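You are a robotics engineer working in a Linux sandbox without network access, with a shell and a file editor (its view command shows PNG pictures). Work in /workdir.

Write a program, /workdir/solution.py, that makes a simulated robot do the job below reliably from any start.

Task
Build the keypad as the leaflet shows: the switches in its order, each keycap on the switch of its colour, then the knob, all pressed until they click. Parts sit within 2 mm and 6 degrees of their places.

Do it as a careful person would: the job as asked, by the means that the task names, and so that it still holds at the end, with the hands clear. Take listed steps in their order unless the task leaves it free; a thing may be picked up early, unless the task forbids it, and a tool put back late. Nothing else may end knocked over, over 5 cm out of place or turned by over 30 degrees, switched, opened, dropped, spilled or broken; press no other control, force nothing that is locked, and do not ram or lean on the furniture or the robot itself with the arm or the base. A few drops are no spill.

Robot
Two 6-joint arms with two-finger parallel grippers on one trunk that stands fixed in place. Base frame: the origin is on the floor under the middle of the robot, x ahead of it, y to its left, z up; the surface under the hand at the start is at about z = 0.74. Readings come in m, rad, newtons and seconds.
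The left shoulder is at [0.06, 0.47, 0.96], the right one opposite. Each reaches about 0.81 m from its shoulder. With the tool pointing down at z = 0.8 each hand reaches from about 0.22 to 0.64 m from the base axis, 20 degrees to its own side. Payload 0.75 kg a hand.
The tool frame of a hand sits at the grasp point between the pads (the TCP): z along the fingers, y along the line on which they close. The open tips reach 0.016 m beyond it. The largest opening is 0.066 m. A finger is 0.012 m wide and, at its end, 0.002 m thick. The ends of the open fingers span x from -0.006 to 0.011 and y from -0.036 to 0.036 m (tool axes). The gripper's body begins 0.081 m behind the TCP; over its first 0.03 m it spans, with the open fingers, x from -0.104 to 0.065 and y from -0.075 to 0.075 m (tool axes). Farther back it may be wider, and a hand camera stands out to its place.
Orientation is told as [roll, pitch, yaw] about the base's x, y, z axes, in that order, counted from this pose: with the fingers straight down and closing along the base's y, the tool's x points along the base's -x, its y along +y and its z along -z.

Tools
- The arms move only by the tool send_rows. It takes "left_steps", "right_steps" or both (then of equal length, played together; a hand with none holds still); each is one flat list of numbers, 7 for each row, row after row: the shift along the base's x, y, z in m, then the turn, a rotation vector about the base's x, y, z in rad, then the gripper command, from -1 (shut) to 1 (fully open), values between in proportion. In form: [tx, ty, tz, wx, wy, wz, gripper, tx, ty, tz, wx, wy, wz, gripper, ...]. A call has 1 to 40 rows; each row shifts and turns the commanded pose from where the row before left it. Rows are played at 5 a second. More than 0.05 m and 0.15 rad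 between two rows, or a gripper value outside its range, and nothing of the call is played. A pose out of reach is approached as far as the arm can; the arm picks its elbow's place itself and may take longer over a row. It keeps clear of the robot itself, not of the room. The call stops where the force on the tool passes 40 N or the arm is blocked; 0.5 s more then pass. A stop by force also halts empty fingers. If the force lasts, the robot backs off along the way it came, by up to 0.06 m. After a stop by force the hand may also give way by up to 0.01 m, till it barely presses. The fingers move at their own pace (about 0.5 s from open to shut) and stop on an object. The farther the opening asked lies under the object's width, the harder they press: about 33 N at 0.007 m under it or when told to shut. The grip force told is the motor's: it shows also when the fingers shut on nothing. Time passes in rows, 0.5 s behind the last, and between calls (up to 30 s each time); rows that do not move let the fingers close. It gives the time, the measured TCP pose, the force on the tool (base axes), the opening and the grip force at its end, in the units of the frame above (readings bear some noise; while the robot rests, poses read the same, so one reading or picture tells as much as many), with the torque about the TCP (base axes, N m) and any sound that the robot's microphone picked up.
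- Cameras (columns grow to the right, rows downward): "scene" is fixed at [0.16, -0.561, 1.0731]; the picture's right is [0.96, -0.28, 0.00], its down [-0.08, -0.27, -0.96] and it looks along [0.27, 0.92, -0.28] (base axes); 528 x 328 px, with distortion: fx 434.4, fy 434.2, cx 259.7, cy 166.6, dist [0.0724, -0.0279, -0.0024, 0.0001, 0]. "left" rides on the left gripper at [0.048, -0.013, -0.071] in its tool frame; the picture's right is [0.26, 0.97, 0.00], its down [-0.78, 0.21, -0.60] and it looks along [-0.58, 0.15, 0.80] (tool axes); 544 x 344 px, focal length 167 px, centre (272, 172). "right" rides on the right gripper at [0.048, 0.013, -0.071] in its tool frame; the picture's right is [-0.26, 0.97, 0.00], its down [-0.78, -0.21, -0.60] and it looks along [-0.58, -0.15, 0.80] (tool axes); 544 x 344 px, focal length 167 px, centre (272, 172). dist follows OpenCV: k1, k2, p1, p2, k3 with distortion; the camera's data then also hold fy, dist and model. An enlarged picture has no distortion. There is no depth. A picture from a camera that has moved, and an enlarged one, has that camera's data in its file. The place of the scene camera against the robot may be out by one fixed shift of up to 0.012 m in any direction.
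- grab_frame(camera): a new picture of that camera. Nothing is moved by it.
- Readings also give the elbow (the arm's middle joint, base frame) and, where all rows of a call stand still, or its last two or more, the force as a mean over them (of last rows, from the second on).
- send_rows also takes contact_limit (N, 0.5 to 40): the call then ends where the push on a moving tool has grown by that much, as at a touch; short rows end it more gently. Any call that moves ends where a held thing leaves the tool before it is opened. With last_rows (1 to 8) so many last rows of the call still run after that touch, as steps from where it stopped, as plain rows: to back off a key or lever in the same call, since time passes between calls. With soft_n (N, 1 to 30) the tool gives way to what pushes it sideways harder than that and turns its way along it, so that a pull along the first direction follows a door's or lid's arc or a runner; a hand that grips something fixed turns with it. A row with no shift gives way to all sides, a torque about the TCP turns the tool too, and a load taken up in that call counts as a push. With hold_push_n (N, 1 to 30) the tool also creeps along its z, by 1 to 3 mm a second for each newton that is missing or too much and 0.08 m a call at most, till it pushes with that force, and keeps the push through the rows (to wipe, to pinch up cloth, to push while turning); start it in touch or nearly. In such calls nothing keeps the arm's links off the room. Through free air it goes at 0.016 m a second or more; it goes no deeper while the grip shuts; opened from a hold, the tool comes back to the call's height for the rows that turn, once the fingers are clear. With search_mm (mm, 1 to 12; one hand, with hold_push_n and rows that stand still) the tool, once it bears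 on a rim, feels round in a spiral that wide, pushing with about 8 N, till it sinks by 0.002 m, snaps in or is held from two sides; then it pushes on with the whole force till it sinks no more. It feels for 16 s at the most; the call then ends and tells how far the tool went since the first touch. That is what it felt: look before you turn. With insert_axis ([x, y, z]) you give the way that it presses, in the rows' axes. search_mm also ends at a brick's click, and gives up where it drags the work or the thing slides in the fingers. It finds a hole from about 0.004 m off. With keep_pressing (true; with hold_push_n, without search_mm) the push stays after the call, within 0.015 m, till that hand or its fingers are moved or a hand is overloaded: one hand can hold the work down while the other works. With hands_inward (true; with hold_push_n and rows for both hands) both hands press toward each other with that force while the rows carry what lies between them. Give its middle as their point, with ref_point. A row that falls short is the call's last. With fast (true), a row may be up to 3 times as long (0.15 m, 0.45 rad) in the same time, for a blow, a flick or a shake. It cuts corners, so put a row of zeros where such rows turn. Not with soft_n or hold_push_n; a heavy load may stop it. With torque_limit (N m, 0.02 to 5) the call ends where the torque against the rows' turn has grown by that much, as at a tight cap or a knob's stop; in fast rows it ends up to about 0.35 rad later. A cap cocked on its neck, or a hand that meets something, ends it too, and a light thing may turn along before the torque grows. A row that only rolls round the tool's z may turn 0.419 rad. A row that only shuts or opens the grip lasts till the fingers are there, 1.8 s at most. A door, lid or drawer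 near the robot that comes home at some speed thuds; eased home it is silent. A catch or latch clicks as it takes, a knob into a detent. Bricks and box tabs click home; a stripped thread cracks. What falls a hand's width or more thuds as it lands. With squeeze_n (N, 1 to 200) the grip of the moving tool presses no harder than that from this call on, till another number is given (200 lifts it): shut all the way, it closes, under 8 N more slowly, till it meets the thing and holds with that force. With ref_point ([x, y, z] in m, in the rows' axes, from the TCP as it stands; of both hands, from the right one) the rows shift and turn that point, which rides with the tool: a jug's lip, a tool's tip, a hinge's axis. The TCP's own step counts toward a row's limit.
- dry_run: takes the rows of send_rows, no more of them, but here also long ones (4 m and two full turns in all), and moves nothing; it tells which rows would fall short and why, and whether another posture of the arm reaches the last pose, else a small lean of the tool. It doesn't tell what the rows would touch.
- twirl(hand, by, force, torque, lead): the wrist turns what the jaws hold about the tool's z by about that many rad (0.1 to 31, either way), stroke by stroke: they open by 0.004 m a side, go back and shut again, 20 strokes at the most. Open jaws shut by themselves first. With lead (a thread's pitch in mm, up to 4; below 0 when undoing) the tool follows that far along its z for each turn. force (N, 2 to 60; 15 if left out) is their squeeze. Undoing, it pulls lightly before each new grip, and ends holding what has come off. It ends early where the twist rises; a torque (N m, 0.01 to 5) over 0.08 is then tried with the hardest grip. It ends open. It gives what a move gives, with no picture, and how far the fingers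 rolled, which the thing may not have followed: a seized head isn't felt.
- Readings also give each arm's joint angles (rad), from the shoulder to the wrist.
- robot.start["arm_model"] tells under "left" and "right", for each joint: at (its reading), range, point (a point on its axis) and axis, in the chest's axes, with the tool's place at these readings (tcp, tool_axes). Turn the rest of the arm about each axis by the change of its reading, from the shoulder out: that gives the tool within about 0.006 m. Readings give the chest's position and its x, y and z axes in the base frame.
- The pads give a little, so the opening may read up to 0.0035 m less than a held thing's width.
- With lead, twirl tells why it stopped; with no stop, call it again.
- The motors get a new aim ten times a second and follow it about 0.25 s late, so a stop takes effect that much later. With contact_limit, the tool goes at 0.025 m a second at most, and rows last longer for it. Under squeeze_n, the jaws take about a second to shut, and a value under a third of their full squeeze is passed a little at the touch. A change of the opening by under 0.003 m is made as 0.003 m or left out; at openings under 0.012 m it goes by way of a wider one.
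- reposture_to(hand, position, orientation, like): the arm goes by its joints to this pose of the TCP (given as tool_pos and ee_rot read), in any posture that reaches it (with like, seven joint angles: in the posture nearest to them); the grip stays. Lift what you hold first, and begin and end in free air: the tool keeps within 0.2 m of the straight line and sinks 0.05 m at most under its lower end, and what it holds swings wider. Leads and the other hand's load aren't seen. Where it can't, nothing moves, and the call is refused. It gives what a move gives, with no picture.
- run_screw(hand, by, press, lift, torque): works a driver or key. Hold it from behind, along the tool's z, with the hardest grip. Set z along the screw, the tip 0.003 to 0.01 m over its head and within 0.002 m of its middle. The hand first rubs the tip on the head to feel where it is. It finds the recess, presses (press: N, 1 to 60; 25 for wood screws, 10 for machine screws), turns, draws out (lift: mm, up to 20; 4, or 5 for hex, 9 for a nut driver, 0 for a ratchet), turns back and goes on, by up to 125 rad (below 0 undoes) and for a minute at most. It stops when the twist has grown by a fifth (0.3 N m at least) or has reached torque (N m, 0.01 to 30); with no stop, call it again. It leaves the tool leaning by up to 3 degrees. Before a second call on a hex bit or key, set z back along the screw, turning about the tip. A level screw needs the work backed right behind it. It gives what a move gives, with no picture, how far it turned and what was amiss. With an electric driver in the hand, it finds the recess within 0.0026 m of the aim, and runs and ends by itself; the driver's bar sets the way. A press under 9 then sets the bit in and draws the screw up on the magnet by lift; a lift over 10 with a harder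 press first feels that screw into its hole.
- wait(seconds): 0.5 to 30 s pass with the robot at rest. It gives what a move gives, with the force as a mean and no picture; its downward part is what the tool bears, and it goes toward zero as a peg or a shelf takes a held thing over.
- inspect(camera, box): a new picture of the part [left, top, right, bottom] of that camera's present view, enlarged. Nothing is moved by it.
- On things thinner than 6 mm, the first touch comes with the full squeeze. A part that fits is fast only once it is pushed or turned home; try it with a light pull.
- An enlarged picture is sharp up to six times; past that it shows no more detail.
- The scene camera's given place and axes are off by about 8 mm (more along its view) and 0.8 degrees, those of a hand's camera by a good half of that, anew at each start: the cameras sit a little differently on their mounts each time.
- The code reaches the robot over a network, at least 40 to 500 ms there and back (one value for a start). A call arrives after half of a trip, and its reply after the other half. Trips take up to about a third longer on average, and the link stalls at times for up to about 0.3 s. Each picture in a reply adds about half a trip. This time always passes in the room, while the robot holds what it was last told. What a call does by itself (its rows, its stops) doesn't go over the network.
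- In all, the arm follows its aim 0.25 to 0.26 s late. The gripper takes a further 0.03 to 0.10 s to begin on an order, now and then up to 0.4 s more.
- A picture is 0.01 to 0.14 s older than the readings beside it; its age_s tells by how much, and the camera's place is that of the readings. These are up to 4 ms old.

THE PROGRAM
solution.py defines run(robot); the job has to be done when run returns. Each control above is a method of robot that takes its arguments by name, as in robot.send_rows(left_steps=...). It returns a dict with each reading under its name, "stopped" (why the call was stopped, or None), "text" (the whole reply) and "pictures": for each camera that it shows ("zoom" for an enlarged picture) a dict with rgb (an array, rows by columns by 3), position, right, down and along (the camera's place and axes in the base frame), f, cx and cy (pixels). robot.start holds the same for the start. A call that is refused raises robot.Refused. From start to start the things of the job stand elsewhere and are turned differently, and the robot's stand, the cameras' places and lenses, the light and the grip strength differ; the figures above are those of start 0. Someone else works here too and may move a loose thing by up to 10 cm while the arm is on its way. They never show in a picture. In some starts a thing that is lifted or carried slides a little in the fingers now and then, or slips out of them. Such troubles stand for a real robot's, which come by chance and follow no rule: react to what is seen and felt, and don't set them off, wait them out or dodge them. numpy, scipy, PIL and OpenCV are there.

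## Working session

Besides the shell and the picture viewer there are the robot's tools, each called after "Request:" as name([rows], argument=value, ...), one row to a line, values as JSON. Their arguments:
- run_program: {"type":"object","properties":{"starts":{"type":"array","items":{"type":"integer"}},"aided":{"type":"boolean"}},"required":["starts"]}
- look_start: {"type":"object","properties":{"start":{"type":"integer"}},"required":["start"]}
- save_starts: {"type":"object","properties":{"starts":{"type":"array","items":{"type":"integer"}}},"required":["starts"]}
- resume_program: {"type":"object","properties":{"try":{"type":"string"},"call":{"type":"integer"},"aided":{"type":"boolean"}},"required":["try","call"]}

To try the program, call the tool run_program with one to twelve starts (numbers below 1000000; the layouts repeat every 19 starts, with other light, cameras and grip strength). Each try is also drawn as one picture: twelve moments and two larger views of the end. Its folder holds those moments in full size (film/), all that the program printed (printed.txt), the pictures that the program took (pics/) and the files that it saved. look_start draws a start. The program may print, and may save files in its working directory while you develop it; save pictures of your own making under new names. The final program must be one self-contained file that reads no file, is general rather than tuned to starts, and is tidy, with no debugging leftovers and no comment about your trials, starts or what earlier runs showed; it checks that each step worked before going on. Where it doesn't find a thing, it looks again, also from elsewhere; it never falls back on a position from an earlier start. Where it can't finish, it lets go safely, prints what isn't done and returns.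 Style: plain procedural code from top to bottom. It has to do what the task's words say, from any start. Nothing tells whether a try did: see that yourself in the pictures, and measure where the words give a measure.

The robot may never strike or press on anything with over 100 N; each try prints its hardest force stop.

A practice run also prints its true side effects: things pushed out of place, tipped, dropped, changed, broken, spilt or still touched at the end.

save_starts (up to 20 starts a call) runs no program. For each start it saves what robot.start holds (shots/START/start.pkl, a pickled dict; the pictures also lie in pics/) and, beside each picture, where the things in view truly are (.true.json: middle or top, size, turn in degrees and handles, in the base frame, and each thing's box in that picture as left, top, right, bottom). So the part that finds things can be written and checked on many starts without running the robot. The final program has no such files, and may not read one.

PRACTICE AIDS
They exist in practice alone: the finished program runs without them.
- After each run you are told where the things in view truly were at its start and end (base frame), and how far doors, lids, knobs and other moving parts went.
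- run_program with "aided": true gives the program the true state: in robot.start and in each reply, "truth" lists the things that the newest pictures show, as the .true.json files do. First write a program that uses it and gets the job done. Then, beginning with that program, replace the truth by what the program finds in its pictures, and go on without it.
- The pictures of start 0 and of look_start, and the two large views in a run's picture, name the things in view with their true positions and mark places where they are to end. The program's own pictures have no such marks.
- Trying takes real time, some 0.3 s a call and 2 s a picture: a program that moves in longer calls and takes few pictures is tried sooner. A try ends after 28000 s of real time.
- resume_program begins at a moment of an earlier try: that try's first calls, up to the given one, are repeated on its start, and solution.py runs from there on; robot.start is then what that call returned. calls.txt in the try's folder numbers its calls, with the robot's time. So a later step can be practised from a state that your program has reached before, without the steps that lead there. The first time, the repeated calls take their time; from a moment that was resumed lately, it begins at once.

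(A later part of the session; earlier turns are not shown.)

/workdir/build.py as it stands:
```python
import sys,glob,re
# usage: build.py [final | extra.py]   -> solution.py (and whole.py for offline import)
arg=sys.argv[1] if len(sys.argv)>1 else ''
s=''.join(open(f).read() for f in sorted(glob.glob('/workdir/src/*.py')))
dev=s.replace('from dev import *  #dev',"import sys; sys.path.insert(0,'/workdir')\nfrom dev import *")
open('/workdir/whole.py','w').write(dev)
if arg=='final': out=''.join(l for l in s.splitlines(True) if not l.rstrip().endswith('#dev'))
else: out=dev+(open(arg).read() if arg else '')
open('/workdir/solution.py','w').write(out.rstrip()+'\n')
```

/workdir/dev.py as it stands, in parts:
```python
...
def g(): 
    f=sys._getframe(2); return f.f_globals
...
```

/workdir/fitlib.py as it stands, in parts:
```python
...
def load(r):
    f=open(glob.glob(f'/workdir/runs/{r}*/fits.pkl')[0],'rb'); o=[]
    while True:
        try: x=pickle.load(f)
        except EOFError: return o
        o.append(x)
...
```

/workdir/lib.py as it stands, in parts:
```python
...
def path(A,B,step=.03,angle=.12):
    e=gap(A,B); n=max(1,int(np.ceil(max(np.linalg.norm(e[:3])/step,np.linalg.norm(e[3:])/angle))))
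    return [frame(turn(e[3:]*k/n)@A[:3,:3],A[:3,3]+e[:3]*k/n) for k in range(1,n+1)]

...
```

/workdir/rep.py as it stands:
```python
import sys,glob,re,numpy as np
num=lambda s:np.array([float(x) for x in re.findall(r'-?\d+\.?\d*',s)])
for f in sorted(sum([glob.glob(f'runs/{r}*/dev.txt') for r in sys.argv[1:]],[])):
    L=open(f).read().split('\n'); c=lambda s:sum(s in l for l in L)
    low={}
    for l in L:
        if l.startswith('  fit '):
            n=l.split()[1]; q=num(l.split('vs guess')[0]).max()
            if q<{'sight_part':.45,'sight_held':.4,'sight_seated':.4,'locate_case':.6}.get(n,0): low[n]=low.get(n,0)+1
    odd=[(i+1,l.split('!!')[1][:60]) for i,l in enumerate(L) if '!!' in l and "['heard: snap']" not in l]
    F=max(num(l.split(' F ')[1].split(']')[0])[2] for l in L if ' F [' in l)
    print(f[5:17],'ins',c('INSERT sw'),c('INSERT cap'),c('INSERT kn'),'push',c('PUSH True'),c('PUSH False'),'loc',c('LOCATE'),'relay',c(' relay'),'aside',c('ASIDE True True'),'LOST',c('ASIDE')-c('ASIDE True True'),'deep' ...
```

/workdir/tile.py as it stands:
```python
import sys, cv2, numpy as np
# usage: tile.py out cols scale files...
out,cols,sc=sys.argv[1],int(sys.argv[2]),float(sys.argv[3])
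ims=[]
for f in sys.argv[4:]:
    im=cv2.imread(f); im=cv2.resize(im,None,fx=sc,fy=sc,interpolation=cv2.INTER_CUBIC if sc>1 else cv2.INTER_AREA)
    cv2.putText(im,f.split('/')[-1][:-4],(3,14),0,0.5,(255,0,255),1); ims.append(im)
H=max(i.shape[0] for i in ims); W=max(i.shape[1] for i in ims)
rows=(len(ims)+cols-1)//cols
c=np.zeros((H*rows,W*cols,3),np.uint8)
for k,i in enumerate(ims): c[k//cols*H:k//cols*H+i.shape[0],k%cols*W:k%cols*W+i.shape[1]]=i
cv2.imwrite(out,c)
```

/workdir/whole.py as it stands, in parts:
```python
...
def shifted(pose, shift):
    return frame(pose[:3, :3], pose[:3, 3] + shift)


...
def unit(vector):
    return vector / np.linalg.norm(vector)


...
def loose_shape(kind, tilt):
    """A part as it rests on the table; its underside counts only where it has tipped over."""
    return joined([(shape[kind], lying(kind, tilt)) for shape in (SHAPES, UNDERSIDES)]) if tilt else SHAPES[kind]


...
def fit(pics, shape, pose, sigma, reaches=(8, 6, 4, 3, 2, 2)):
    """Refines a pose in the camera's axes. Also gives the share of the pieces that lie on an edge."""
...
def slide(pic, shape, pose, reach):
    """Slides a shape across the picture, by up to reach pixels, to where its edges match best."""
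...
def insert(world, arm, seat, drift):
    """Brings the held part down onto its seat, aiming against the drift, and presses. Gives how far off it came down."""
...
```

View /workdir/tmp/t.png

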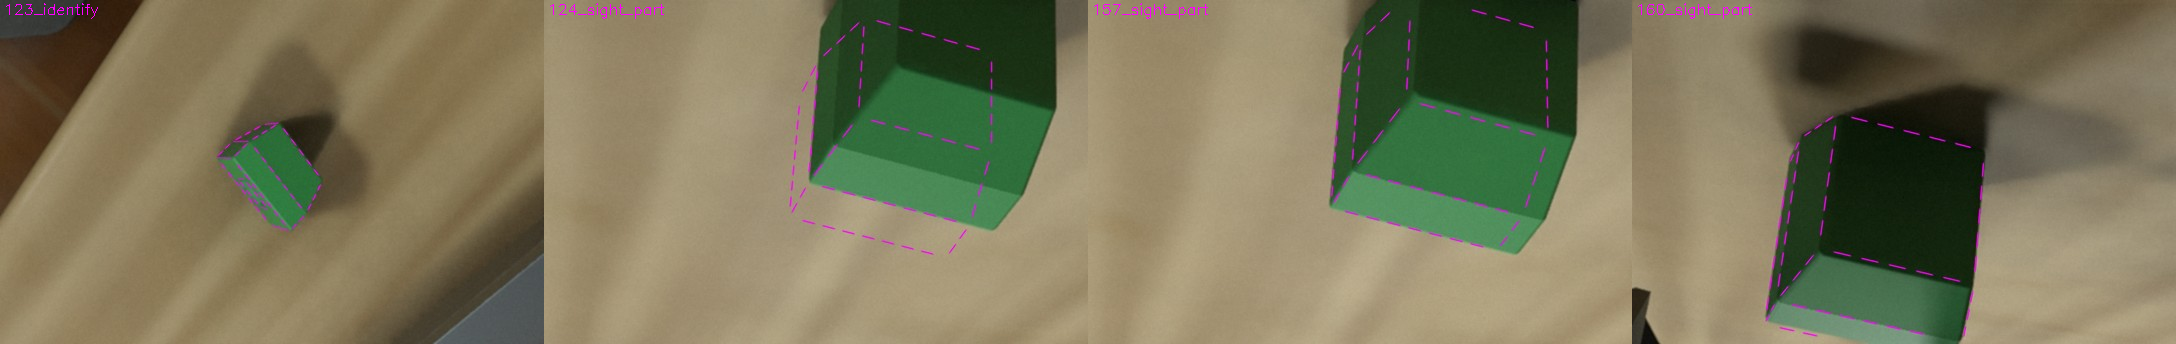

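```bash
cd /workdir && cat fitlib.py; cat > tmp/t_dep.py <<'E'
import sys; sys.path.insert(0,'/workdir')
from fitlib import *
import whole as W, numpy as np, glob, time
for run in sorted(glob.glob('runs/03[5-8]_*')):
    for r in load(run.split('/')[1]):
        if r['name']=='sight_part' and r['tilt']:
            pic=r['pics'][0]
            shape=W.loose_shape(r['kind'],r['tilt']); g=r['guess']; ray=W.unit(g[:3,3])
            out=[]
            for step in (-15,-12.5,-10,-7.5,-5,-2.5,0,2.5,5,7.5,10):
                seen=W.shifted(g,step*1e-3*ray)
                px=int(0.012*pic['f']/np.linalg.norm(seen[:3,3]))
                p,q=W.fit([pic],shape,W.slide(pic,shape,seen,px),[0.004]*3+[.01,.01,.1]); out.append(q)
            print(run,r['n'],r['kind'],round(r['quality'],2),round(np.linalg.norm(g[:3,3])*1000),np.round(out,2))
E
python3 build.py >/dev/null; python3 tmp/t_dep.py
```

```text
import pickle,cv2,numpy as np,glob
import whole as S, dev
def load(r):
    f=open(glob.glob(f'/workdir/runs/{r}*/fits.pkl')[0],'rb'); o=[]
    while True:
        try: x=pickle.load(f)
        except EOFError: return o
        o.append(x)
def ready(x):
    for p in x['pics']:
        if 'rgb' not in p:
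            p['rgb']=cv2.imdecode(p['png'],1); p['smooth']=cv2.GaussianBlur(p['rgb'].astype(np.float32),(0,0),.7)
    return x['pics']Traceback (most recent call last):
  File "/workdir/tmp/t_dep.py", line 13, in <module>
    p,q=W.fit([pic],shape,W.slide(pic,shape,seen,px),[0.004]*3+[.01,.01,.1]); out.append(q)
                          ~~~~~~~^^^^^^^^^^^^^^^^^^^
  File "/workdir/whole.py", line 313, in slide
    index, pixels = visible(pic, shape, pose)
                    ~~~~~~~^^^^^^^^^^^^^^^^^^
  File "/workdir/whole.py", line 248, in visible
    rows, columns = pic["rgb"].shape[:2]
                    ~~~^^^^^^^
KeyError: 'rgb'
```

```bash
cd /workdir && sed -i "s/pic=r\['pics'\]\[0\]/pic=ready(r)[0]/" tmp/t_dep.py && python3 tmp/t_dep.py
```

```text
runs/035_start0 19 switch 0.7 115 [0.31 0.37 0.46 0.47 0.43 0.67 0.7  0.69 0.68 0.67 0.7 ]
runs/035_start0 20 switch 0.82 99 [0.41 0.37 0.31 0.39 0.49 0.81 0.82 0.81 0.81 0.81 0.57]
runs/035_start0 27 switch 0.72 111 [0.62 0.78 0.75 0.78 0.73 0.72 0.72 0.63 0.47 0.41 0.43]
runs/035_start0 28 switch 0.84 94 [0.35 0.39 0.36 0.34 0.41 0.59 0.84 0.83 0.81 0.83 0.55]
runs/035_start0 70 switch 0.87 140 [0.52 0.51 0.86 0.87 0.87 0.87 0.87 0.87 0.87 0.87 0.86]
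runs/035_start0 71 switch 0.67 108 [0.33 0.39 0.44 0.43 0.67 0.67 0.67 0.65 0.64 0.63 0.69]
runs/035_start0 97 switch 0.72 141 [0.5  0.47 0.71 0.7  0.71 0.72 0.72 0.71 0.72 0.72 0.71]
runs/035_start0 98 switch 0.75 112 [0.4  0.43 0.43 0.6  0.74 0.75 0.75 0.75 0.75 0.76 0.53]
runs/035_start0 102 switch 0.9 143 [0.6  0.87 0.87 0.87 0.88 0.9  0.9  0.9  0.9  0.9  0.88]
runs/035_start0 103 switch 0.92 115 [0.52 0.48 0.89 0.91 0.91 0.91 0.92 0.93 0.87 0.39 0.36]
runs/035_start0 127 cap 0.59 138 [0.58 0.6  0.61 0.47 0.52 0.43 0.59 0.59 0.45 0.45 0.4 ]
runs/035_start0 128 cap 0.5 110 [0.35 0.37 0.38 0.4  0.54 0.49 0.5  0.5  0.5  0.46 0.46]
runs/035_start0 132 cap 0.69 152 [0.46 0.7  0.7  0.69 0.69 0.69 0.69 0.69 0.68 0.68 0.69]
runs/035_start0 133 cap 0.72 118 [0.33 0.4  0.41 0.65 0.65 0.72 0.72 0.72 0.61 0.44 0.48]
runs/035_start0 192 cap 0.6 106 [0.38 0.34 0.37 0.39 0.3  0.63 0.6  0.46 0.39 0.28 0.35]
runs/035_start0 193 cap 0.64 93 [0.4  0.41 0.38 0.38 0.41 0.41 0.64 0.63 0.63 0.53 0.51]
runs/035_start0 197 cap 0.63 127 [0.66 0.66 0.66 0.68 0.68 0.69 0.63 0.52 0.51 0.54 0.53]
runs/035_start0 198 cap 0.74 112 [0.49 0.53 0.7  0.7  0.7  0.7  0.74 0.57 0.59 0.5  0.5 ]
runs/036_start247 57 switch 0.55 117 [0.54 0.52 0.52 0.54 0.54 0.56 0.55 0.53 0.54 0.32 0.31]
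runs/036_start247 58 switch 0.29 93 [0.14 0.21 0.21 0.22 0.26 0.26 0.24 0.24 0.23 0.2  0.15]
runs/036_start247 62 switch 0.54 116 [0.41 0.5  0.5  0.51 0.53 0.53 0.54 0.52 0.38 0.31 0.33]
runs/036_start247 63 switch 0.31 95 [0.17 0.22 0.19 0.12 0.19 0.29 0.31 0.29 0.29 0.21 0.22]
runs/036_start247 67 switch 0.81 128 [0.52 0.5  0.81 0.45 0.8  0.81 0.81 0.81 0.81 0.81 0.84]
runs/036_start247 68 switch 0.79 104 [0.4  0.4  0.46 0.79 0.79 0.79 0.79 0.79 0.58 0.39 0.4 ]
runs/036_start247 149 cap 0.72 111 [0.47 0.48 0.48 0.72 0.67 0.67 0.72 0.38 0.4  0.4  0.4 ]
runs/036_start247 150 cap 0.66 90 [0.41 0.42 0.5  0.46 0.47 0.44 0.66 0.66 0.51 0.66 0.4 ]
runs/036_start247 154 cap 0.72 146 [0.72 0.72 0.72 0.72 0.72 0.72 0.72 0.72 0.74 0.74 0.73]
runs/036_start247 155 cap 0.64 108 [0.35 0.36 0.35 0.62 0.62 0.62 0.64 0.63 0.61 0.61 0.46]
runs/037_start263 57 switch 0.77 133 [0.22 0.4  0.4  0.39 0.39 0.76 0.77 0.78 0.36 0.77 0.78]
runs/037_start263 58 switch 0.8 106 [0.3  0.38 0.35 0.47 0.48 0.77 0.8  0.78 0.78 0.76 0.5 ]
runs/038_start229 139 cap 0.52 136 [0.46 0.47 0.47 0.47 0.5  0.5  0.52 0.51 0.52 0.52 0.52]
runs/038_start229 140 cap 0.6 111 [0.45 0.46 0.45 0.6  0.6  0.6  0.6  0.6  0.6  0.6  0.47]
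runs/038_start229 144 cap 0.79 136 [0.42 0.4  0.46 0.81 0.8  0.83 0.79 0.76 0.76 0.74 0.73]
runs/038_start229 145 cap 0.78 110 [0.44 0.32 0.35 0.35 0.39 0.75 0.78 0.78 0.78 0.76 0.5 ]
runs/038_start229 199 cap 0.51 135 [0.35 0.5  0.5  0.5  0.5  0.51 0.51 0.34 0.34 0.34 0.35]
runs/038_start229 200 cap 0.51 109 [0.33 0.31 0.49 0.49 0.49 0.49 0.51 0.3  0.34 0.34 0.34]
runs/038_start229 207 cap 0.74 123 [0.5  0.5  0.5  0.47 0.68 0.74 0.74 0.7  0.72 0.74 0.44]
runs/038_start229 208 cap 0.55 110 [0.42 0.49 0.51 0.51 0.54 0.55 0.55 0.39 0.43 0.42 0.43]
runs/038_start231 124 cap 0.28 125 [0.28 0.28 0.27 0.27 0.27 0.26 0.28 0.28 0.27 0.27 0.26]
runs/038_start231 128 cap 0.28 125 [0.28 0.28 0.28 0.27 0.27 0.28 0.28 0.27 0.27 0.27 0.24]
runs/038_start231 132 cap 0.48 127 [0.3  0.3  0.29 0.48 0.47 0.48 0.48 0.42 0.29 0.27 0.28]
runs/038_start231 133 cap 0.38 113 [0.66 0.65 0.55 0.56 0.58 0.54 0.53 0.5  0.49 0.47 0.35]
runs/038_start231 137 cap 0.46 124 [0.55 0.53 0.53 0.49 0.49 0.48 0.46 0.45 0.42 0.38 0.26]
runs/038_start231 138 cap 0.43 106 [0.64 0.62 0.62 0.62 0.62 0.59 0.62 0.61 0.61 0.6  0.6 ]
runs/038_start231 142 cap 0.45 125 [0.53 0.53 0.51 0.49 0.5  0.47 0.45 0.44 0.4  0.33 0.26]
runs/038_start231 143 cap 0.44 106 [0.64 0.64 0.58 0.64 0.59 0.54 0.61 0.61 0.59 0.59 0.59]
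runs/038_start231 147 cap 0.46 124 [0.54 0.56 0.48 0.48 0.49 0.45 0.46 0.45 0.42 0.25 0.24]
runs/038_start231 148 cap 0.43 106 [0.61 0.63 0.63 0.63 0.6  0.58 0.6  0.59 0.59 0.59 0.59]
runs/038_start231 152 cap 0.48 128 [0.56 0.46 0.46 0.48 0.49 0.46 0.48 0.39 0.33 0.29 0.26]
runs/038_start231 153 cap 0.36 110 [0.62 0.62 0.59 0.59 0.59 0.56 0.53 0.53 0.54 0.54 0.51]
runs/038_start231 157 cap 0.47 124 [0.53 0.51 0.44 0.44 0.44 0.45 0.47 0.43 0.35 0.3  0.29]
runs/038_start231 158 cap 0.45 106 [0.64 0.62 0.62 0.62 0.64 0.57 0.63 0.61 0.59 0.6  0.58]
runs/038_start231 159 cap 0.46 130 [0.5  0.51 0.53 0.48 0.45 0.45 0.46 0.41 0.44 0.42 0.38]
runs/038_start231 160 cap 0.65 107 [0.49 0.56 0.63 0.63 0.65 0.65 0.65 0.58 0.6  0.56 0.55]
runs/038_start236 121 switch 0.39 112 [0.36 0.33 0.51 0.45 0.39 0.39 0.39 0.38 0.51 0.4  0.33]
runs/038_start236 125 switch 0.5 113 [0.26 0.3  0.35 0.39 0.49 0.46 0.5  0.48 0.53 0.45 0.25]
runs/038_start236 126 switch 0.64 97 [0.35 0.3  0.38 0.64 0.64 0.63 0.64 0.63 0.39 0.43 0.21]
runs/038_start236 127 switch 0.59 114 [0.37 0.44 0.44 0.58 0.56 0.58 0.59 0.59 0.61 0.34 0.36]
runs/038_start236 128 switch 0.73 95 [0.39 0.35 0.39 0.73 0.73 0.73 0.73 0.48 0.48 0.33 0.33]
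runs/038_start236 129 switch 0.61 111 [0.35 0.41 0.44 0.44 0.56 0.58 0.61 0.6  0.57 0.53 0.36]
runs/038_start236 130 switch 0.72 93 [0.33 0.36 0.34 0.41 0.72 0.72 0.72 0.72 0.71 0.46 0.47]
runs/038_start236 134 switch 0.65 120 [0.36 0.38 0.38 0.61 0.56 0.61 0.65 0.65 0.65 0.49 0.26]
runs/038_start236 135 switch 0.63 98 [0.35 0.39 0.66 0.61 0.61 0.63 0.63 0.61 0.52 0.48 0.39]
runs/038_start236 139 switch 0.59 107 [0.36 0.35 0.36 0.47 0.58 0.57 0.59 0.58 0.56 0.58 0.44]
runs/038_start236 140 switch 0.73 94 [0.44 0.4  0.47 0.75 0.7  0.71 0.73 0.64 0.5  0.33 0.36]
runs/038_start236 250 cap 0.53 115 [0.21 0.43 0.51 0.51 0.45 0.47 0.53 0.24 0.25 0.51 0.23]
runs/038_start236 251 cap 0.58 99 [0.26 0.28 0.54 0.54 0.54 0.51 0.54 0.57 0.57 0.52 0.4 ]
runs/038_start236 255 cap 0.41 107 [0.19 0.24 0.21 0.38 0.35 0.41 0.41 0.39 0.34 0.34 0.29]
runs/038_start236 315 cap 0.52 116 [0.27 0.35 0.37 0.37 0.48 0.51 0.52 0.51 0.5  0.28 0.39]
runs/038_start236 316 cap 0.53 105 [0.32 0.3  0.51 0.51 0.51 0.53 0.53 0.26 0.27 0.27 0.29]
runs/038_start236 320 cap 0.66 129 [0.48 0.44 0.45 0.69 0.69 0.64 0.66 0.53 0.54 0.53 0.3 ]
runs/038_start236 321 cap 0.65 106 [0.45 0.44 0.44 0.45 0.57 0.57 0.65 0.62 0.61 0.45 0.45]
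```

```bash
cd /workdir && python3 rep.py 02 2>/dev/null | cut -c1-200
```

```text
020_start100 ins 0 0 0 push 0 0 loc 0 relay 0 aside 0 LOST 0 deep 0 no 0 case 0 shift 0 Fmax 2.9 {}
020_start101 ins 0 0 0 push 0 0 loc 0 relay 0 aside 0 LOST 0 deep 0 no 0 case 0 shift 0 Fmax 2.1 {}
020_start102 ins 0 0 0 push 0 0 loc 0 relay 0 aside 0 LOST 0 deep 0 no 0 case 0 shift 0 Fmax 2.8 {}
020_start103 ins 0 0 0 push 0 0 loc 0 relay 0 aside 0 LOST 0 deep 0 no 0 case 0 shift 0 Fmax 2.0 {}
020_start104 ins 0 0 0 push 0 0 loc 0 relay 0 aside 0 LOST 0 deep 0 no 0 case 0 shift 0 Fmax 2.6 {}
020_start108 ins 0 0 0 push 0 0 loc 0 relay 0 aside 0 LOST 0 deep 0 no 0 case 0 shift 0 Fmax 2.1 {}
020_start109 ins 0 0 0 push 0 0 loc 0 relay 0 aside 0 LOST 0 deep 0 no 0 case 0 shift 0 Fmax 2.4 {}
020_start112 ins 0 0 0 push 0 0 loc 0 relay 0 aside 0 LOST 0 deep 0 no 0 case 0 shift 0 Fmax 2.7 {}
021_start0/d ins 0 0 0 push 0 0 loc 0 relay 0 aside 0 LOST 0 deep 0 no 19 case 0 shift 0 Fmax 1.71 {}
022_start0/d ins 10 5 1 push 4 0 loc 13 relay 1 aside 1 LOST 0 deep 0 no 0 case 1 shift 0 Fmax 25.3 {'sight_part': 1}
023_start192 ins 6 4 0 push 5 0 loc 22 relay 13 aside 3 LOST 0 deep 0 no 0 case 0 shift 0 Fmax 24.6 {}
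023_start195 ins 0 0 0 push 0 0 loc 10 relay 10 aside 10 LOST 0 deep 0 no 0 case 0 shift 0 Fmax 12.1 {}
023_start201 ins 7 5 0 push 5 0 loc 16 relay 6 aside 10 LOST 0 deep 0 no 0 case 1 shift 0 Fmax 38.7 {'sight_held': 20, 'sight_part': 1}
023_start203 ins 3 0 0 push 2 0 loc 5 relay 1 aside 1 LOST 0 deep 0 no 0 case 0 shift 0 Fmax 15.4 {}
024_start4/d ins 0 0 0 push 0 0 loc 0 relay 0 aside 0 LOST 0 deep 0 no 0 case 0 shift 0 Fmax 2.65 {}
025_start192 ins 7 4 0 push 5 2 loc 22 relay 4 aside 13 LOST 0 deep 0 no 54 case 1 shift 0 Fmax 24.0 {}
025_start194 ins 12 5 1 push 5 0 loc 14 relay 1 aside 3 LOST 0 deep 0 no 0 case 8 shift 5 Fmax 24.3 {}
025_start195 ins 5 5 1 push 6 0 loc 15 relay 3 aside 3 LOST 0 deep 0 no 0 case 3 shift 1 Fmax 24.2 {'sight_part': 1}
025_start201 ins 5 5 1 push 4 0 loc 16 relay 4 aside 2 LOST 0 deep 0 no 0 case 1 shift 0 Fmax 32.5 {'sight_part': 1}
025_start203 ins 5 5 1 push 6 0 loc 13 relay 1 aside 1 LOST 0 deep 0 no 0 case 1 shift 0 Fmax 27.2 {'sight_seated': 1}
025_start207 ins 13 5 1 push 5 0 loc 16 relay 3 aside 4 LOST 0 deep 0 no 0 case 2 shift 0 Fmax 23.13 {'sight_part': 1}
027_start229 ins 6 5 1 push 5 0 loc 13 relay 2 aside 2 LOST 0 deep 0 no 0 case 1 shift 0 Fmax 26.6 {}
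027_start231 ins 14 5 1 push 6 0 loc 14 relay 2 aside 3 LOST 0 deep 0 no 0 case 1 shift 0 Fmax 23.7 {}
027_start232 ins 7 1 0 push 4 4 loc 7 relay 0 aside 0 LOST 0 deep 0 no 0 case 2 shift 1 Fmax 38.2 {} (736, " ['stopped in row 2 (left hand): the force on the tool passe")
027_start233 ins 5 5 1 push 4 0 loc 14 relay 3 aside 3 LOST 0 deep 0 no 0 case 2 shift 1 Fmax 24.8 {} (2, " ['head pan, tilt: [0.14, 0.953]']") (4, " ['head pan, tilt: [0.14, 0.953]']") (9, " ['head p
027_start234 ins 6 5 1 push 6 0 loc 15 relay 1 aside 1 LOST 0 deep 0 no 0 case 1 shift 0 Fmax 26.2 {} (709, ' ["left hand out of reach, approached as far as the arm can:') (717, ' ["left hand out of r
027_start235 ins 6 5 1 push 4 0 loc 14 relay 2 aside 2 LOST 0 deep 0 no 0 case 1 shift 0 Fmax 21.4 {'sight_part': 1}
027_start236 ins 5 1 0 push 5 4 loc 11 relay 4 aside 3 LOST 0 deep 0 no 0 case 1 shift 0 Fmax 39.3 {'sight_part': 1}
027_start237 ins 15 1 0 push 4 4 loc 11 relay 2 aside 3 LOST 0 deep 0 no 0 case 1 shift 0 Fmax 18.0 {'sight_part': 1}
027_start238 ins 0 0 0 push 0 0 loc 2 relay 0 aside 0 LOST 0 deep 0 no 0 case 1 shift 0 Fmax 2.51 {'sight_part': 1}
027_start240 ins 5 5 1 push 4 0 loc 13 relay 2 aside 2 LOST 0 deep 0 no 0 case 1 shift 0 Fmax 25.8 {}
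027_start242 ins 5 1 0 push 5 4 loc 7 relay 0 aside 0 LOST 0 deep 0 no 0 case 1 shift 0 Fmax 37.4 {}
027_start243 ins 7 5 1 push 5 0 loc 12 relay 1 aside 1 LOST 0 deep 0 no 0 case 1 shift 0 Fmax 26.4 {}
028_start247 ins 5 5 2 push 1 0 loc 12 relay 1 aside 1 LOST 0 deep 0 no 0 case 1 shift 0 Fmax 21.7 {}
028_start249 ins 6 5 1 push 4 0 loc 16 relay 4 aside 5 LOST 0 deep 0 no 0 case 2 shift 1 Fmax 25.9 {}
028_start251 ins 5 5 1 push 0 0 loc 11 relay 0 aside 0 LOST 0 deep 0 no 0 case 2 shift 1 Fmax 23.2 {}
028_start255 ins 5 5 1 push 3 0 loc 15 relay 3 aside 3 LOST 0 deep 0 no 0 case 1 shift 0 Fmax 25.6 {'sight_part': 1}
028_start256 ins 5 5 1 push 2 0 loc 14 relay 2 aside 2 LOST 0 deep 0 no 0 case 1 shift 0 Fmax 24.7 {'sight_part': 1}
028_start257 ins 6 5 3 push 4 0 loc 13 relay 1 aside 1 LOST 0 deep 0 no 0 case 1 shift 0 Fmax 24.5 {'sight_part': 1}
028_start260 ins 6 5 1 push 3 0 loc 13 relay 1 aside 1 LOST 0 deep 0 no 0 case 1 shift 0 Fmax 25.7 {'sight_part': 1}
028_start261 ins 6 5 1 push 6 0 loc 12 relay 0 aside 0 LOST 0 deep 0 no 1 case 1 shift 0 Fmax 27.7 {'sight_part': 1}
028_start263 ins 5 5 1 push 2 0 loc 12 relay 0 aside 0 LOST 0 deep 0 no 0 case 1 shift 0 Fmax 26.1 {'sight_part': 1}
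028_start264 ins 6 5 1 push 1 0 loc 15 relay 3 aside 4 LOST 0 deep 0 no 0 case 1 shift 0 Fmax 25.5 {'sight_held': 6}
028_start265 ins 5 5 1 push 0 0 loc 12 relay 0 aside 0 LOST 0 deep 0 no 0 case 1 shift 0 Fmax 30.2 {'sight_part': 1}
028_start266 ins 6 5 1 push 3 0 loc 12 relay 1 aside 1 LOST 0 deep 0 no 0 case 1 shift 0 Fmax 29.1 {} (382, " ['stopped in row 2 (left hand): the force on the tool passe")
029_start0/d ins 0 0 0 push 0 0 loc 0 relay 0 aside 0 LOST 0 deep 0 no 1 case 1 shift 0 Fmax 6.24 {}
029_start247 ins 0 0 0 push 0 0 loc 0 relay 0 aside 0 LOST 0 deep 0 no 1 case 1 shift 0 Fmax 11.0 {'sight_part': 1}
029_start263 ins 0 0 0 push 0 0 loc 0 relay 0 aside 0 LOST 0 deep 0 no 0 case 1 shift 0 Fmax 4.6 {}
```

```bash
cd /workdir && grep -n "FAULT case" runs/038_*/dev.txt; n=$(grep -n "FAULT case 0.085" runs/038_start236/dev.txt | cut -d: -f1); sed -n "$n,+75p" runs/038_start236/dev.txt | grep -v "send<" | cut -c1-200
```

```text
runs/038_start229/dev.txt:1383:  NO FAULT case 0.06445794989135328
runs/038_start236/dev.txt:1155:  NO FAULT case 0.0857418935423784
runs/038_start236/dev.txt:1973:  NO FAULT case 0.029661460328338413
runs/038_start240/dev.txt:699:  NO FAULT case 0.054292680580213894
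  NO FAULT case 0.0857418935423784
  travel left 0.065 [0, 5, 1]
  fit sight_held [0.63 0.63 0.6  0.56] vs guess [-1.87  0.18 -1.13 -0.02  2.07  0.16] tilt [-1.6  0.8  0. ] 2.1
     [211]
  held [-1.98  0.25 -2.22  0.06  2.07  0.16] width 0.0167
  fit sight_keypad [0.11 0.11 0.1 ] vs guess [ 0.46  6.08  2.63 -0.18 -0.06  0.78] tilt [-1.6  0.8  0. ] 2.1
     [212]
  travel left 0.065 [4, 9, 1]
  scan [213] left blue(475,135) | all 3
  find_case 0.53 [340. 136.] 164
  travel left 0.065 [0, 4, 1]
  scan [214] left blue(465,150) yellow(346,58) white(233,-0) white(293,55) | all 4
  find_case 0.16 [292. 108.] 72
  travel left 0.065 [0, 6, 1]
  scan [215] left blue(467,125) | all 3
  find_case 0.1 [258. 394.] 40
  travel left 0.065 [0, 3, 1]
  scan [216] left blue(474,135) yellow(347,46) white(273,-145) white(294,42) black(295,228) | all 5
  find_case 0.27 [284. 106.] 84
  travel left 0.065 [0, 2, 1]
  scan [217] left blue(477,148) yellow(350,59) | all 5
  find_case 0.29 [374. 134.] 160
  travel left 0.065 [0, 2, 1]
  scan [218] left blue(480,161) | all 5
  find_case 0.12 [566. -76.] 40
  travel left 0.065 [0, 6, 1]
  travel right 0.065 [0, 6, 1]
  scan [219] right  | all 4
  find_case 0.13 [554. -32.] 8
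  travel right 0.065 [0, 2, 1]
  scan [220] right yellow(336,66) white(285,54) | all 3
  find_case 0.36 [302. 154.] 172
  travel right 0.065 [0, 2, 1]
  scan [221] right blue(446,163) yellow(338,59) | all 3
  find_case 0.27 [348. 138.] 168
  travel right 0.065 [0, 2, 1]
  scan [222] right blue(449,155) | all 3
  find_case 0.15 [602. -52.] 96
  travel right 0.065 [0, 7, 1]
  travel left 0.065 [0, 9, 1]
  scan [223] left black(293,235) | all 3
  find_case 0.23 [334. 136.] 156
  travel left 0.065 [0, 2, 1]
  scan [224] left yellow(343,59) white(232,-1) white(293,54) | all 4
  find_case 0.17 [340. 146.] 8
  travel left 0.065 [0, 2, 1]
  scan [225] left blue(472,149) yellow(347,63) white(294,59) | all 5
  find_case 0.16 [348. 106.] 52
  travel left 0.065 [0, 8, 1]
  scan [226] left  | all 3
  find_case 0.09 [620. 186.] 160
  travel left 0.065 [0, 3, 1]
  scan [227] left yellow(341,52) white(289,47) black(290,234) | all 3
  find_case 0.65 [332. 138.] 160
  travel left 0.065 [0, 2, 1]
  scan [228] left blue(471,153) | all 4
```

```bash
cd /workdir && for r in 025_start207 025_start195; do echo == $r; grep -n -B6 "find_case" runs/$r/dev.txt | grep -v "send<\|travel\|scan" | cut -c1-180 | tail -22; done; for f in runs/02[78]*/dev.txt; do grep -n "fit sight_part" $f | awk -v f=$f '{s=$0; sub(/.*sight_part \[/,"",s); sub(/\].*/,"",s); n=split(s,a," "); m=0; for(i=1;i<=n;i++) if(a[i]>m) m=a[i]; if (m<0.45) {split($0,b,":"); print f, b[1]}}' | while read ff ln; do echo $ff $ln $(head -$ln $ff | grep LOCATE | tail -1) "done" $(head -$ln $ff | grep -c DONE); done; done
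```

```text
== 025_start207
6:  find_case 0.09 [514. 164.] 152
7-  find_leaflet 0.01 [ 488. -260.] -28
11:  find_case 0.12 [780. -92.] 68
12-  find_leaflet 0.03 [ 806. -236.] -60
16:  find_case 0.82 [ 432. -138.] 56
17-  find_leaflet 0.06 [ 816. -206.] -60
21:  find_case 0.15 [472. -66.] 68
--
26-  LEAFLET centre [ 670.45 -299.07] -133.2
32:  find_case 0.96 [412. -98.] 60
36:  find_case 0.97 [ 416. -106.] 60
40:  find_case 0.98 [ 418. -116.] 60
44:  find_case 0.21 [ 748. -116.] 172
47-calibrate right 0.97 [ 3.72 -2.73  4.52 -0.09  0.    0.1 ]
48-     [010]
50:  find_case 0.98 [ 426. -116.] 60
--
820-  held [ 1.15 -0.2   1.7   0.05 -3.78 -0.11] width 0.0143
821-  fit sight_keypad [0.18 0.23 0.17] vs guess [-9.14  3.93 -5.58  0.26 -0.1   0.26] tilt [ 2.4 -5.2  0. ] -2.0
822-     [140]
826:  find_case 0.66 [ 438. -106.] 64
== 025_start195
104:  find_case 0.52 [416.  56.] 172
108:  find_case 0.13 [618. -46.] 32
114:  find_case 0.14 [636. -44.] 72
118:  find_case 0.28 [338.  44.] 76
122:  find_case 0.43 [404.  40.] 176
126:  find_case 0.13 [632. -74.] 92
--
322-  fit identify [0.2  0.4  0.22 0.25 0.23 0.87 0.85 0.29 0.32 0.29] vs guess [ 0.73  0.09  1.46  0.2  -0.6  10.27] tilt [ 0.6 -0.7  0. ] -0.5
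323-     [066]
327:  find_case 0.14 [474.  80.] 104
331:  find_case 0.26 [334.  18.] 40
335:  find_case 0.37 [410.  38.] 172
339:  find_case 0.13 [614. -68.] 28
345:  find_case 0.14 [644. -48.] 72
349:  find_case 0.28 [330.  -2.] 76
353:  find_case 0.43 [398.  34.] 0
357:  find_case 0.14 [638. -78.] 92
--
1110-  held [-0.91  0.22 -4.42  0.46 -0.76  0.  ] width 0.0204
1111-  fit sight_keypad [0.21 0.21 0.21] vs guess [ 0.68  7.2   1.85  0.14 -0.26 -0.27] tilt [ 3.7  0.2 -0. ] -4.0
1112-     [196]
1116:  find_case 0.56 [414.  48.] 176
runs/027_start235/dev.txt 514 LOCATE yellow switch done 4
runs/027_start236/dev.txt 605 LOCATE yellow switch done 4
runs/027_start237/dev.txt 312 LOCATE red switch done 1
runs/027_start238/dev.txt 71 LOCATE green switch done 0
runs/028_start255/dev.txt 176 LOCATE red switch done 1
runs/028_start256/dev.txt 779 LOCATE yellow cap done 9
runs/028_start257/dev.txt 66 LOCATE green switch done 0
runs/028_start260/dev.txt 72 LOCATE green switch done 0
runs/028_start261/dev.txt 149 LOCATE red switch done 1
runs/028_start263/dev.txt 135 LOCATE red switch done 1
runs/028_start265/dev.txt 261 LOCATE blue switch done 3
```

```bash
cd /workdir && python3 tile.py tmp/t.png 5 0.75 runs/038_start236/{213,214,216,217,220,221,223,224,225,227}_scan.jpg
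```

```text
(no output)
```

View /workdir/tmp/t.png

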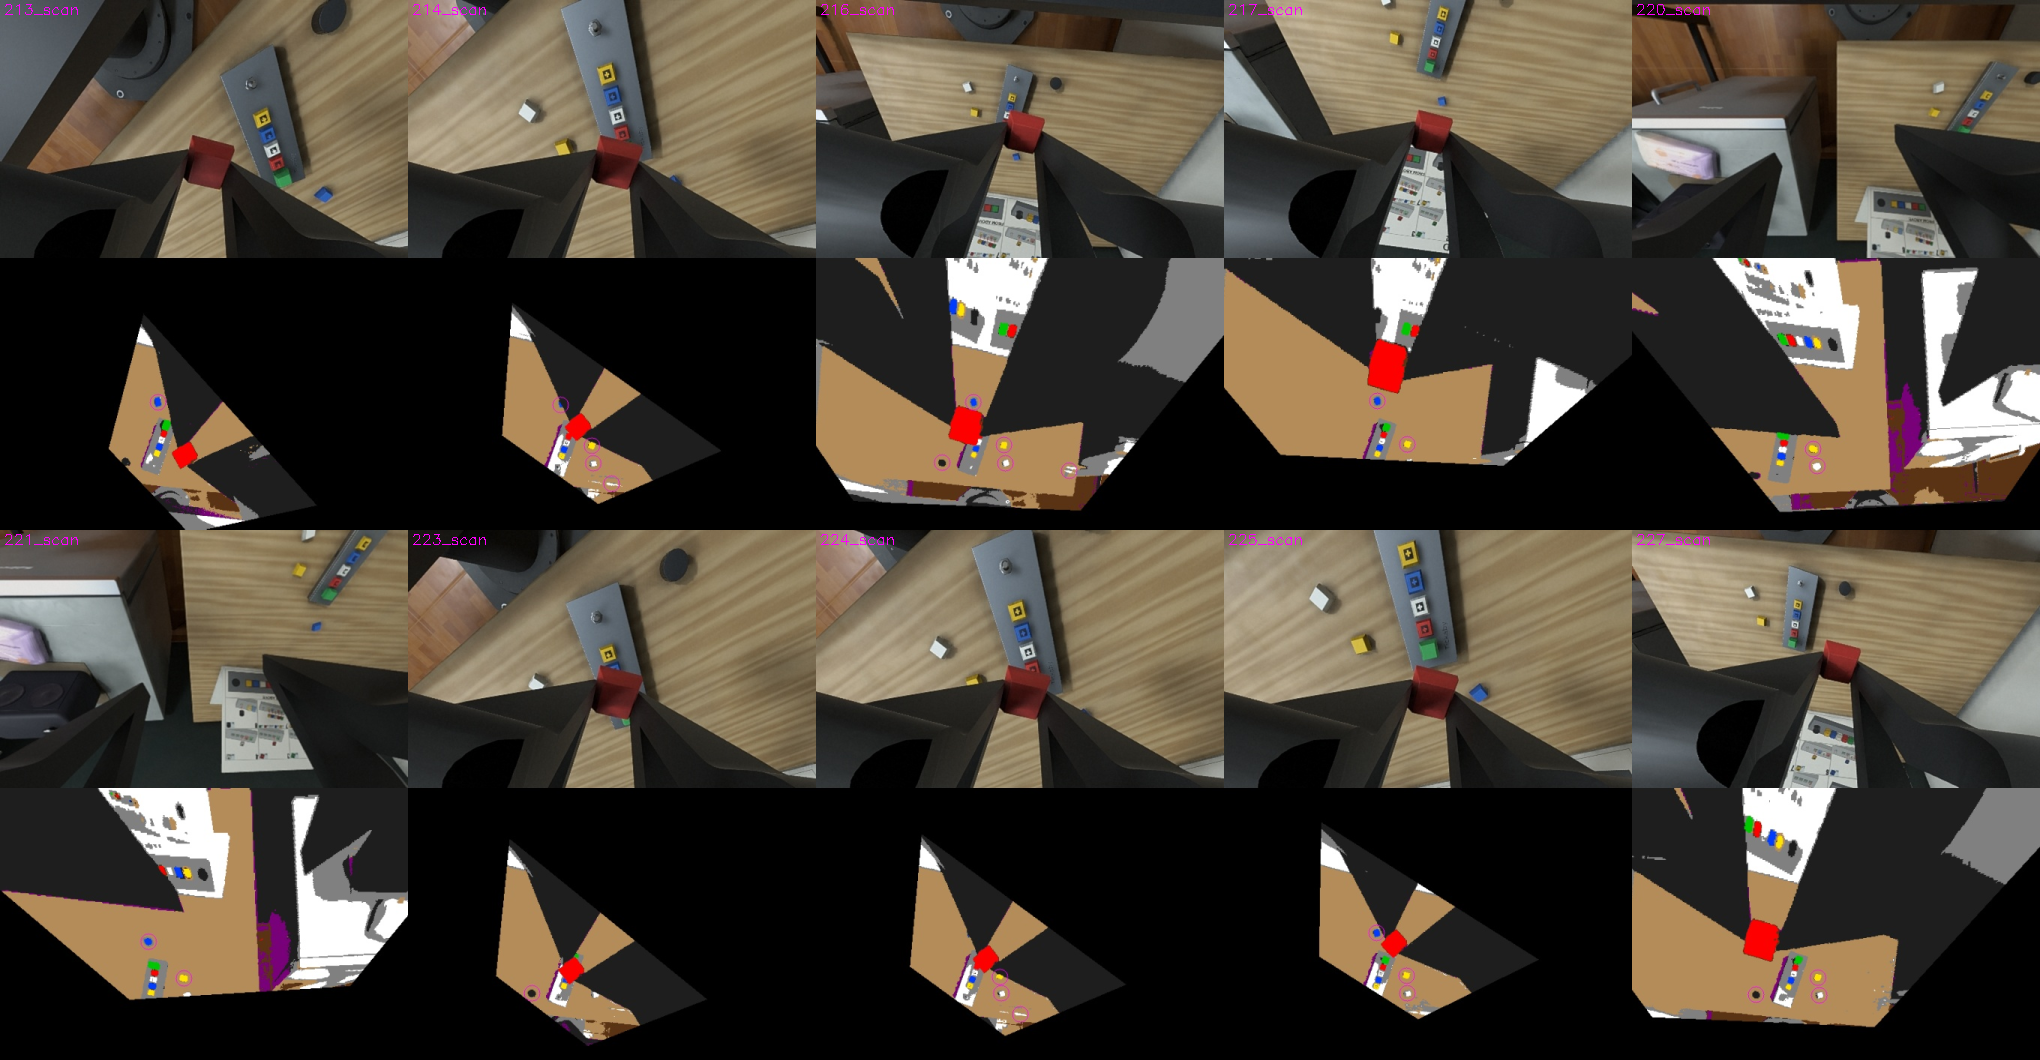

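```bash
cd /workdir && n=$(grep -n "scan \[228\]" runs/038_start236/dev.txt | cut -d: -f1); sed -n "$n,+110p" runs/038_start236/dev.txt | grep -v "send<sweep.*w 66\|travel" | cut -c1-190
```

```text
  scan [228] left blue(471,153) | all 4
  find_case 0.18 [396. 116.] 124
      send<sweep l t994.6 at [ 391.4  192.8 1085.3] lag [ 7.24 -4.82 -1.24  1.97  2.11  0.66] F [ 1.54 -2.38 -0.28] w 16.7
  scan [229] left  | all 4
  find_case 0.11 [666. 326.] 172
      send<sweep l t999.0 at [ 260.4  320.2 1055.8] lag [ 9.73 -4.43  9.28  1.35  1.2   0.46] F [ 2.94 -2.88  2.17] w 16.7
  scan [230] right  | all 4
  find_case 0.14 [586. -36.] 76
  scan [231] right yellow(334,63) white(283,51) | all 4
  find_case 0.27 [318. 146.] 176
  scan [232] right blue(444,158) | all 4
  find_case 0.17 [400. 134.] 0
  scan [233] right  | all 4
  find_case 0.14 [758. -62.] 4
      send<sweep l t1019.3 at [328.7 141.1 902.8] lag [5.77 3.41 5.86 1.93 0.64 1.45] F [-3.39  4.61 -0.69] w 16.7
  scan [234] left yellow(339,59) white(232,4) white(293,53) | all 4
  find_case 0.18 [284. 108.] 76
      send<sweep l t1023.0 at [320.5 145.3 909.3] lag [9.73 0.69 0.66 2.55 0.45 1.43] F [ 4.42 -4.84 -0.73] w 16.7
  scan [235] left white(293,52) | all 3
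  find_case 0.22 [284. 116.] 80
      send<sweep l t1026.7 at [281.8 117.3 908.6] lag [6.87 2.95 5.57 2.2  0.15 1.12] F [-3.02  5.06 -0.54] w 16.7
  scan [236] left blue(473,137) | all 4
  find_case 0.3 [336. 140.] 164
      send<sweep l t1030.3 at [336.4 140.3 908.3] lag [3.92 0.83 5.07 2.   0.3  0.59] F [-3.74  5.24 -0.79] w 16.7
  scan [237] left yellow(345,58) white(232,-2) white(293,55) | all 5
  find_case 0.16 [340. 146.] 8
      send<sweep l t1034.8 at [ 249.5  302.4 1051.2] lag [ 9.06 -5.11  8.04  1.67  0.93  0.08] F [ 2.85 -3.46  1.76] w 16.7
  scan [238] left yellow(332,45) white(230,-40) white(280,38) black(280,226) | all 5
  find_case 0.25 [268. 102.] 84
      send<sweep l t1038.3 at [ 302.1  290.8 1046.5] lag [ 7.9  -3.15  7.44  1.73  1.45  0.74] F [ 3.28 -2.71  2.18] w 16.7
  scan [239] left blue(462,147) yellow(334,60) white(283,55) black(283,238) | all 5
  find_case 0.44 [332. 142.] 160
      send<sweep l t1041.8 at [ 356.1  271.7 1062.2] lag [ 7.67 -3.89  7.87  1.    1.15  0.4 ] F [ 1.34 -1.48  1.91] w 16.7
  scan [240] left blue(465,160) | all 5
  find_case 0.12 [546. -72.] 32
      send<sweep l t1045.1 at [ 402.6  260.4 1092.6] lag [ 6.54 -2.3   1.92  1.3   1.97  0.92] F [-2.06  1.7  -2.18] w 16.7
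  scan [241] left  | all 5
  find_case 0.12 [690. 360.] 92
      send<sweep l t1049.0 at [ 261.7  320.5 1054.3] lag [ 9.8  -3.83  8.61  1.41  1.22  0.59] F [ 2.82 -2.55  1.95] w 16.7
  scan [242] right yellow(326,69) white(278,57) | all 4
  find_case 0.12 [710. -66.] 56
  scan [243] right blue(440,164) yellow(332,59) white(281,48) | all 4
  find_case 0.19 [382. 142.] 32
  scan [244] right blue(443,153) black(897,22) | all 5
  find_case 0.14 [754. -60.] 4
  scan [245] right  | all 4
  find_case 0.14 [756. -66.] 4
      send<sweep l t1067.6 at [329.4 144.9 901.7] lag [6.48 3.91 4.04 2.01 0.67 1.69] F [-3.53  4.79 -0.39] w 16.7
  scan [246] left yellow(339,60) white(232,4) white(293,54) | all 5
  find_case 0.18 [282. 108.] 76
ASIDE True True
  aside [324.73 182.23 742.29] [-1.82 -0.98  0.  ] [0. 0. 0.]
      send<sweep l t1071.6 at [305.9 182.9 802.9] lag [ 7.36 -2.57 11.44  1.22 -0.22  0.91] F [-0.1 -1.5  3. ] w 16.7
      send<sweep l t1073.2 at [309.  183.8 781.6] lag [2.86 1.88 8.45 1.98 0.18 0.8 ] F [-3.1  1.   1.3] w 16.7
      send<sweep l t1074.8 at [317.7 183.1 760.2] lag [2.28 2.28 8.49 1.8  0.51 0.88] F [-4.8  2.9  2.3] w 16.7
      send<creep l t1076.2 at [321.3 180.  759.3] lag [ 1.63 -0.03 17.55  1.55  0.37  0.76] F [-9.8  9.9 24.5] w 16.7
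      send<creep l t1077.2 at [321.5 179.9 759.2] lag [ 1.49 -0.14 19.94  1.45  0.31  0.76] F [-11.5  10.2  26.7] w 16.7
      send<set_opening l t1078.4 at [325.2 181.  759.3] lag [ 5.25  0.93 20.03  1.35  0.12  0.71] F [-9.42 10.61 27.54] w 28.8
      send<sweep l t1080.4 at [322.4 183.5 773.8] lag [ 0.89  5.28 -1.01  2.81  1.11  0.62] F [ 0.2  0.8 -3.8] w 28.8
LOCATE red cap
      send<sweep l t1083.3 at [322.5 178.9 889.1] lag [ 5.16  5.21 -2.31  2.85  1.45  0.74] F [ 0.12  0.75 -3.21] w 65.7
  scan [247] left red(342,180) blue(467,144) yellow(340,57) | all 6
  fit identify [0.18 0.25 0.19 0.24 0.24 0.25 0.22 0.27 0.33 0.26] vs guess [ 4.04  2.71  1.9  -0.47 -0.18  1.07] tilt [-1.6  0.8  0. ] 2.1
     [248]
  fit identify [0.45 0.45 0.48 0.53 0.74] vs guess [-1.49 -1.17 -1.82  0.44 -1.15 -1.72] tilt [-1.6  0.8  0. ] 2.1
     [249]
  PART red cap [337.91 177.74] 58 tilt 106
PICK left relay lean 0.87 twist 180 cost 3.92 radius 0.403 tipped 1.84
      send<sweep l t1090.5 at [315.7 173.3 812.9] lag [ 7.35 -3.52 10.53  0.96 -0.29  0.83] F [ 1.06 -0.97  2.49] w 29.8
      send<sweep l t1092.1 at [318.7 177.5 795. ] lag [ 2.11 -1.12  8.28  1.31  0.7   0.96] F [-1.9  0.6  1.5] w 29.8
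  fit sight_part [0.47 0.45 0.53 0.24] vs guess [-3.69  5.35 -1.49 -0.56 -0.96  0.4 ] tilt [-2.1  2.   0. ] 4.3
     [250]
      send<sweep l t1094.3 at [324.4 181.5 766. ] lag [ 1.05 -0.58  8.95  1.17  0.68  1.15] F [-3.7  1.1  2.2] w 29.8
  fit sight_part [0.53 0.52 0.58 0.34] vs guess [-0.42  5.14  3.23 -0.15 -1.81  1.06] tilt [-1.5  2.9  0. ] 7.7
     [251]
      send<creep l t1095.8 at [327.1 183.8 757.6] lag [ 1.43 -0.59  8.77  1.17  0.68  1.27] F [-3.9  2.3  3.1] w 29.8
```

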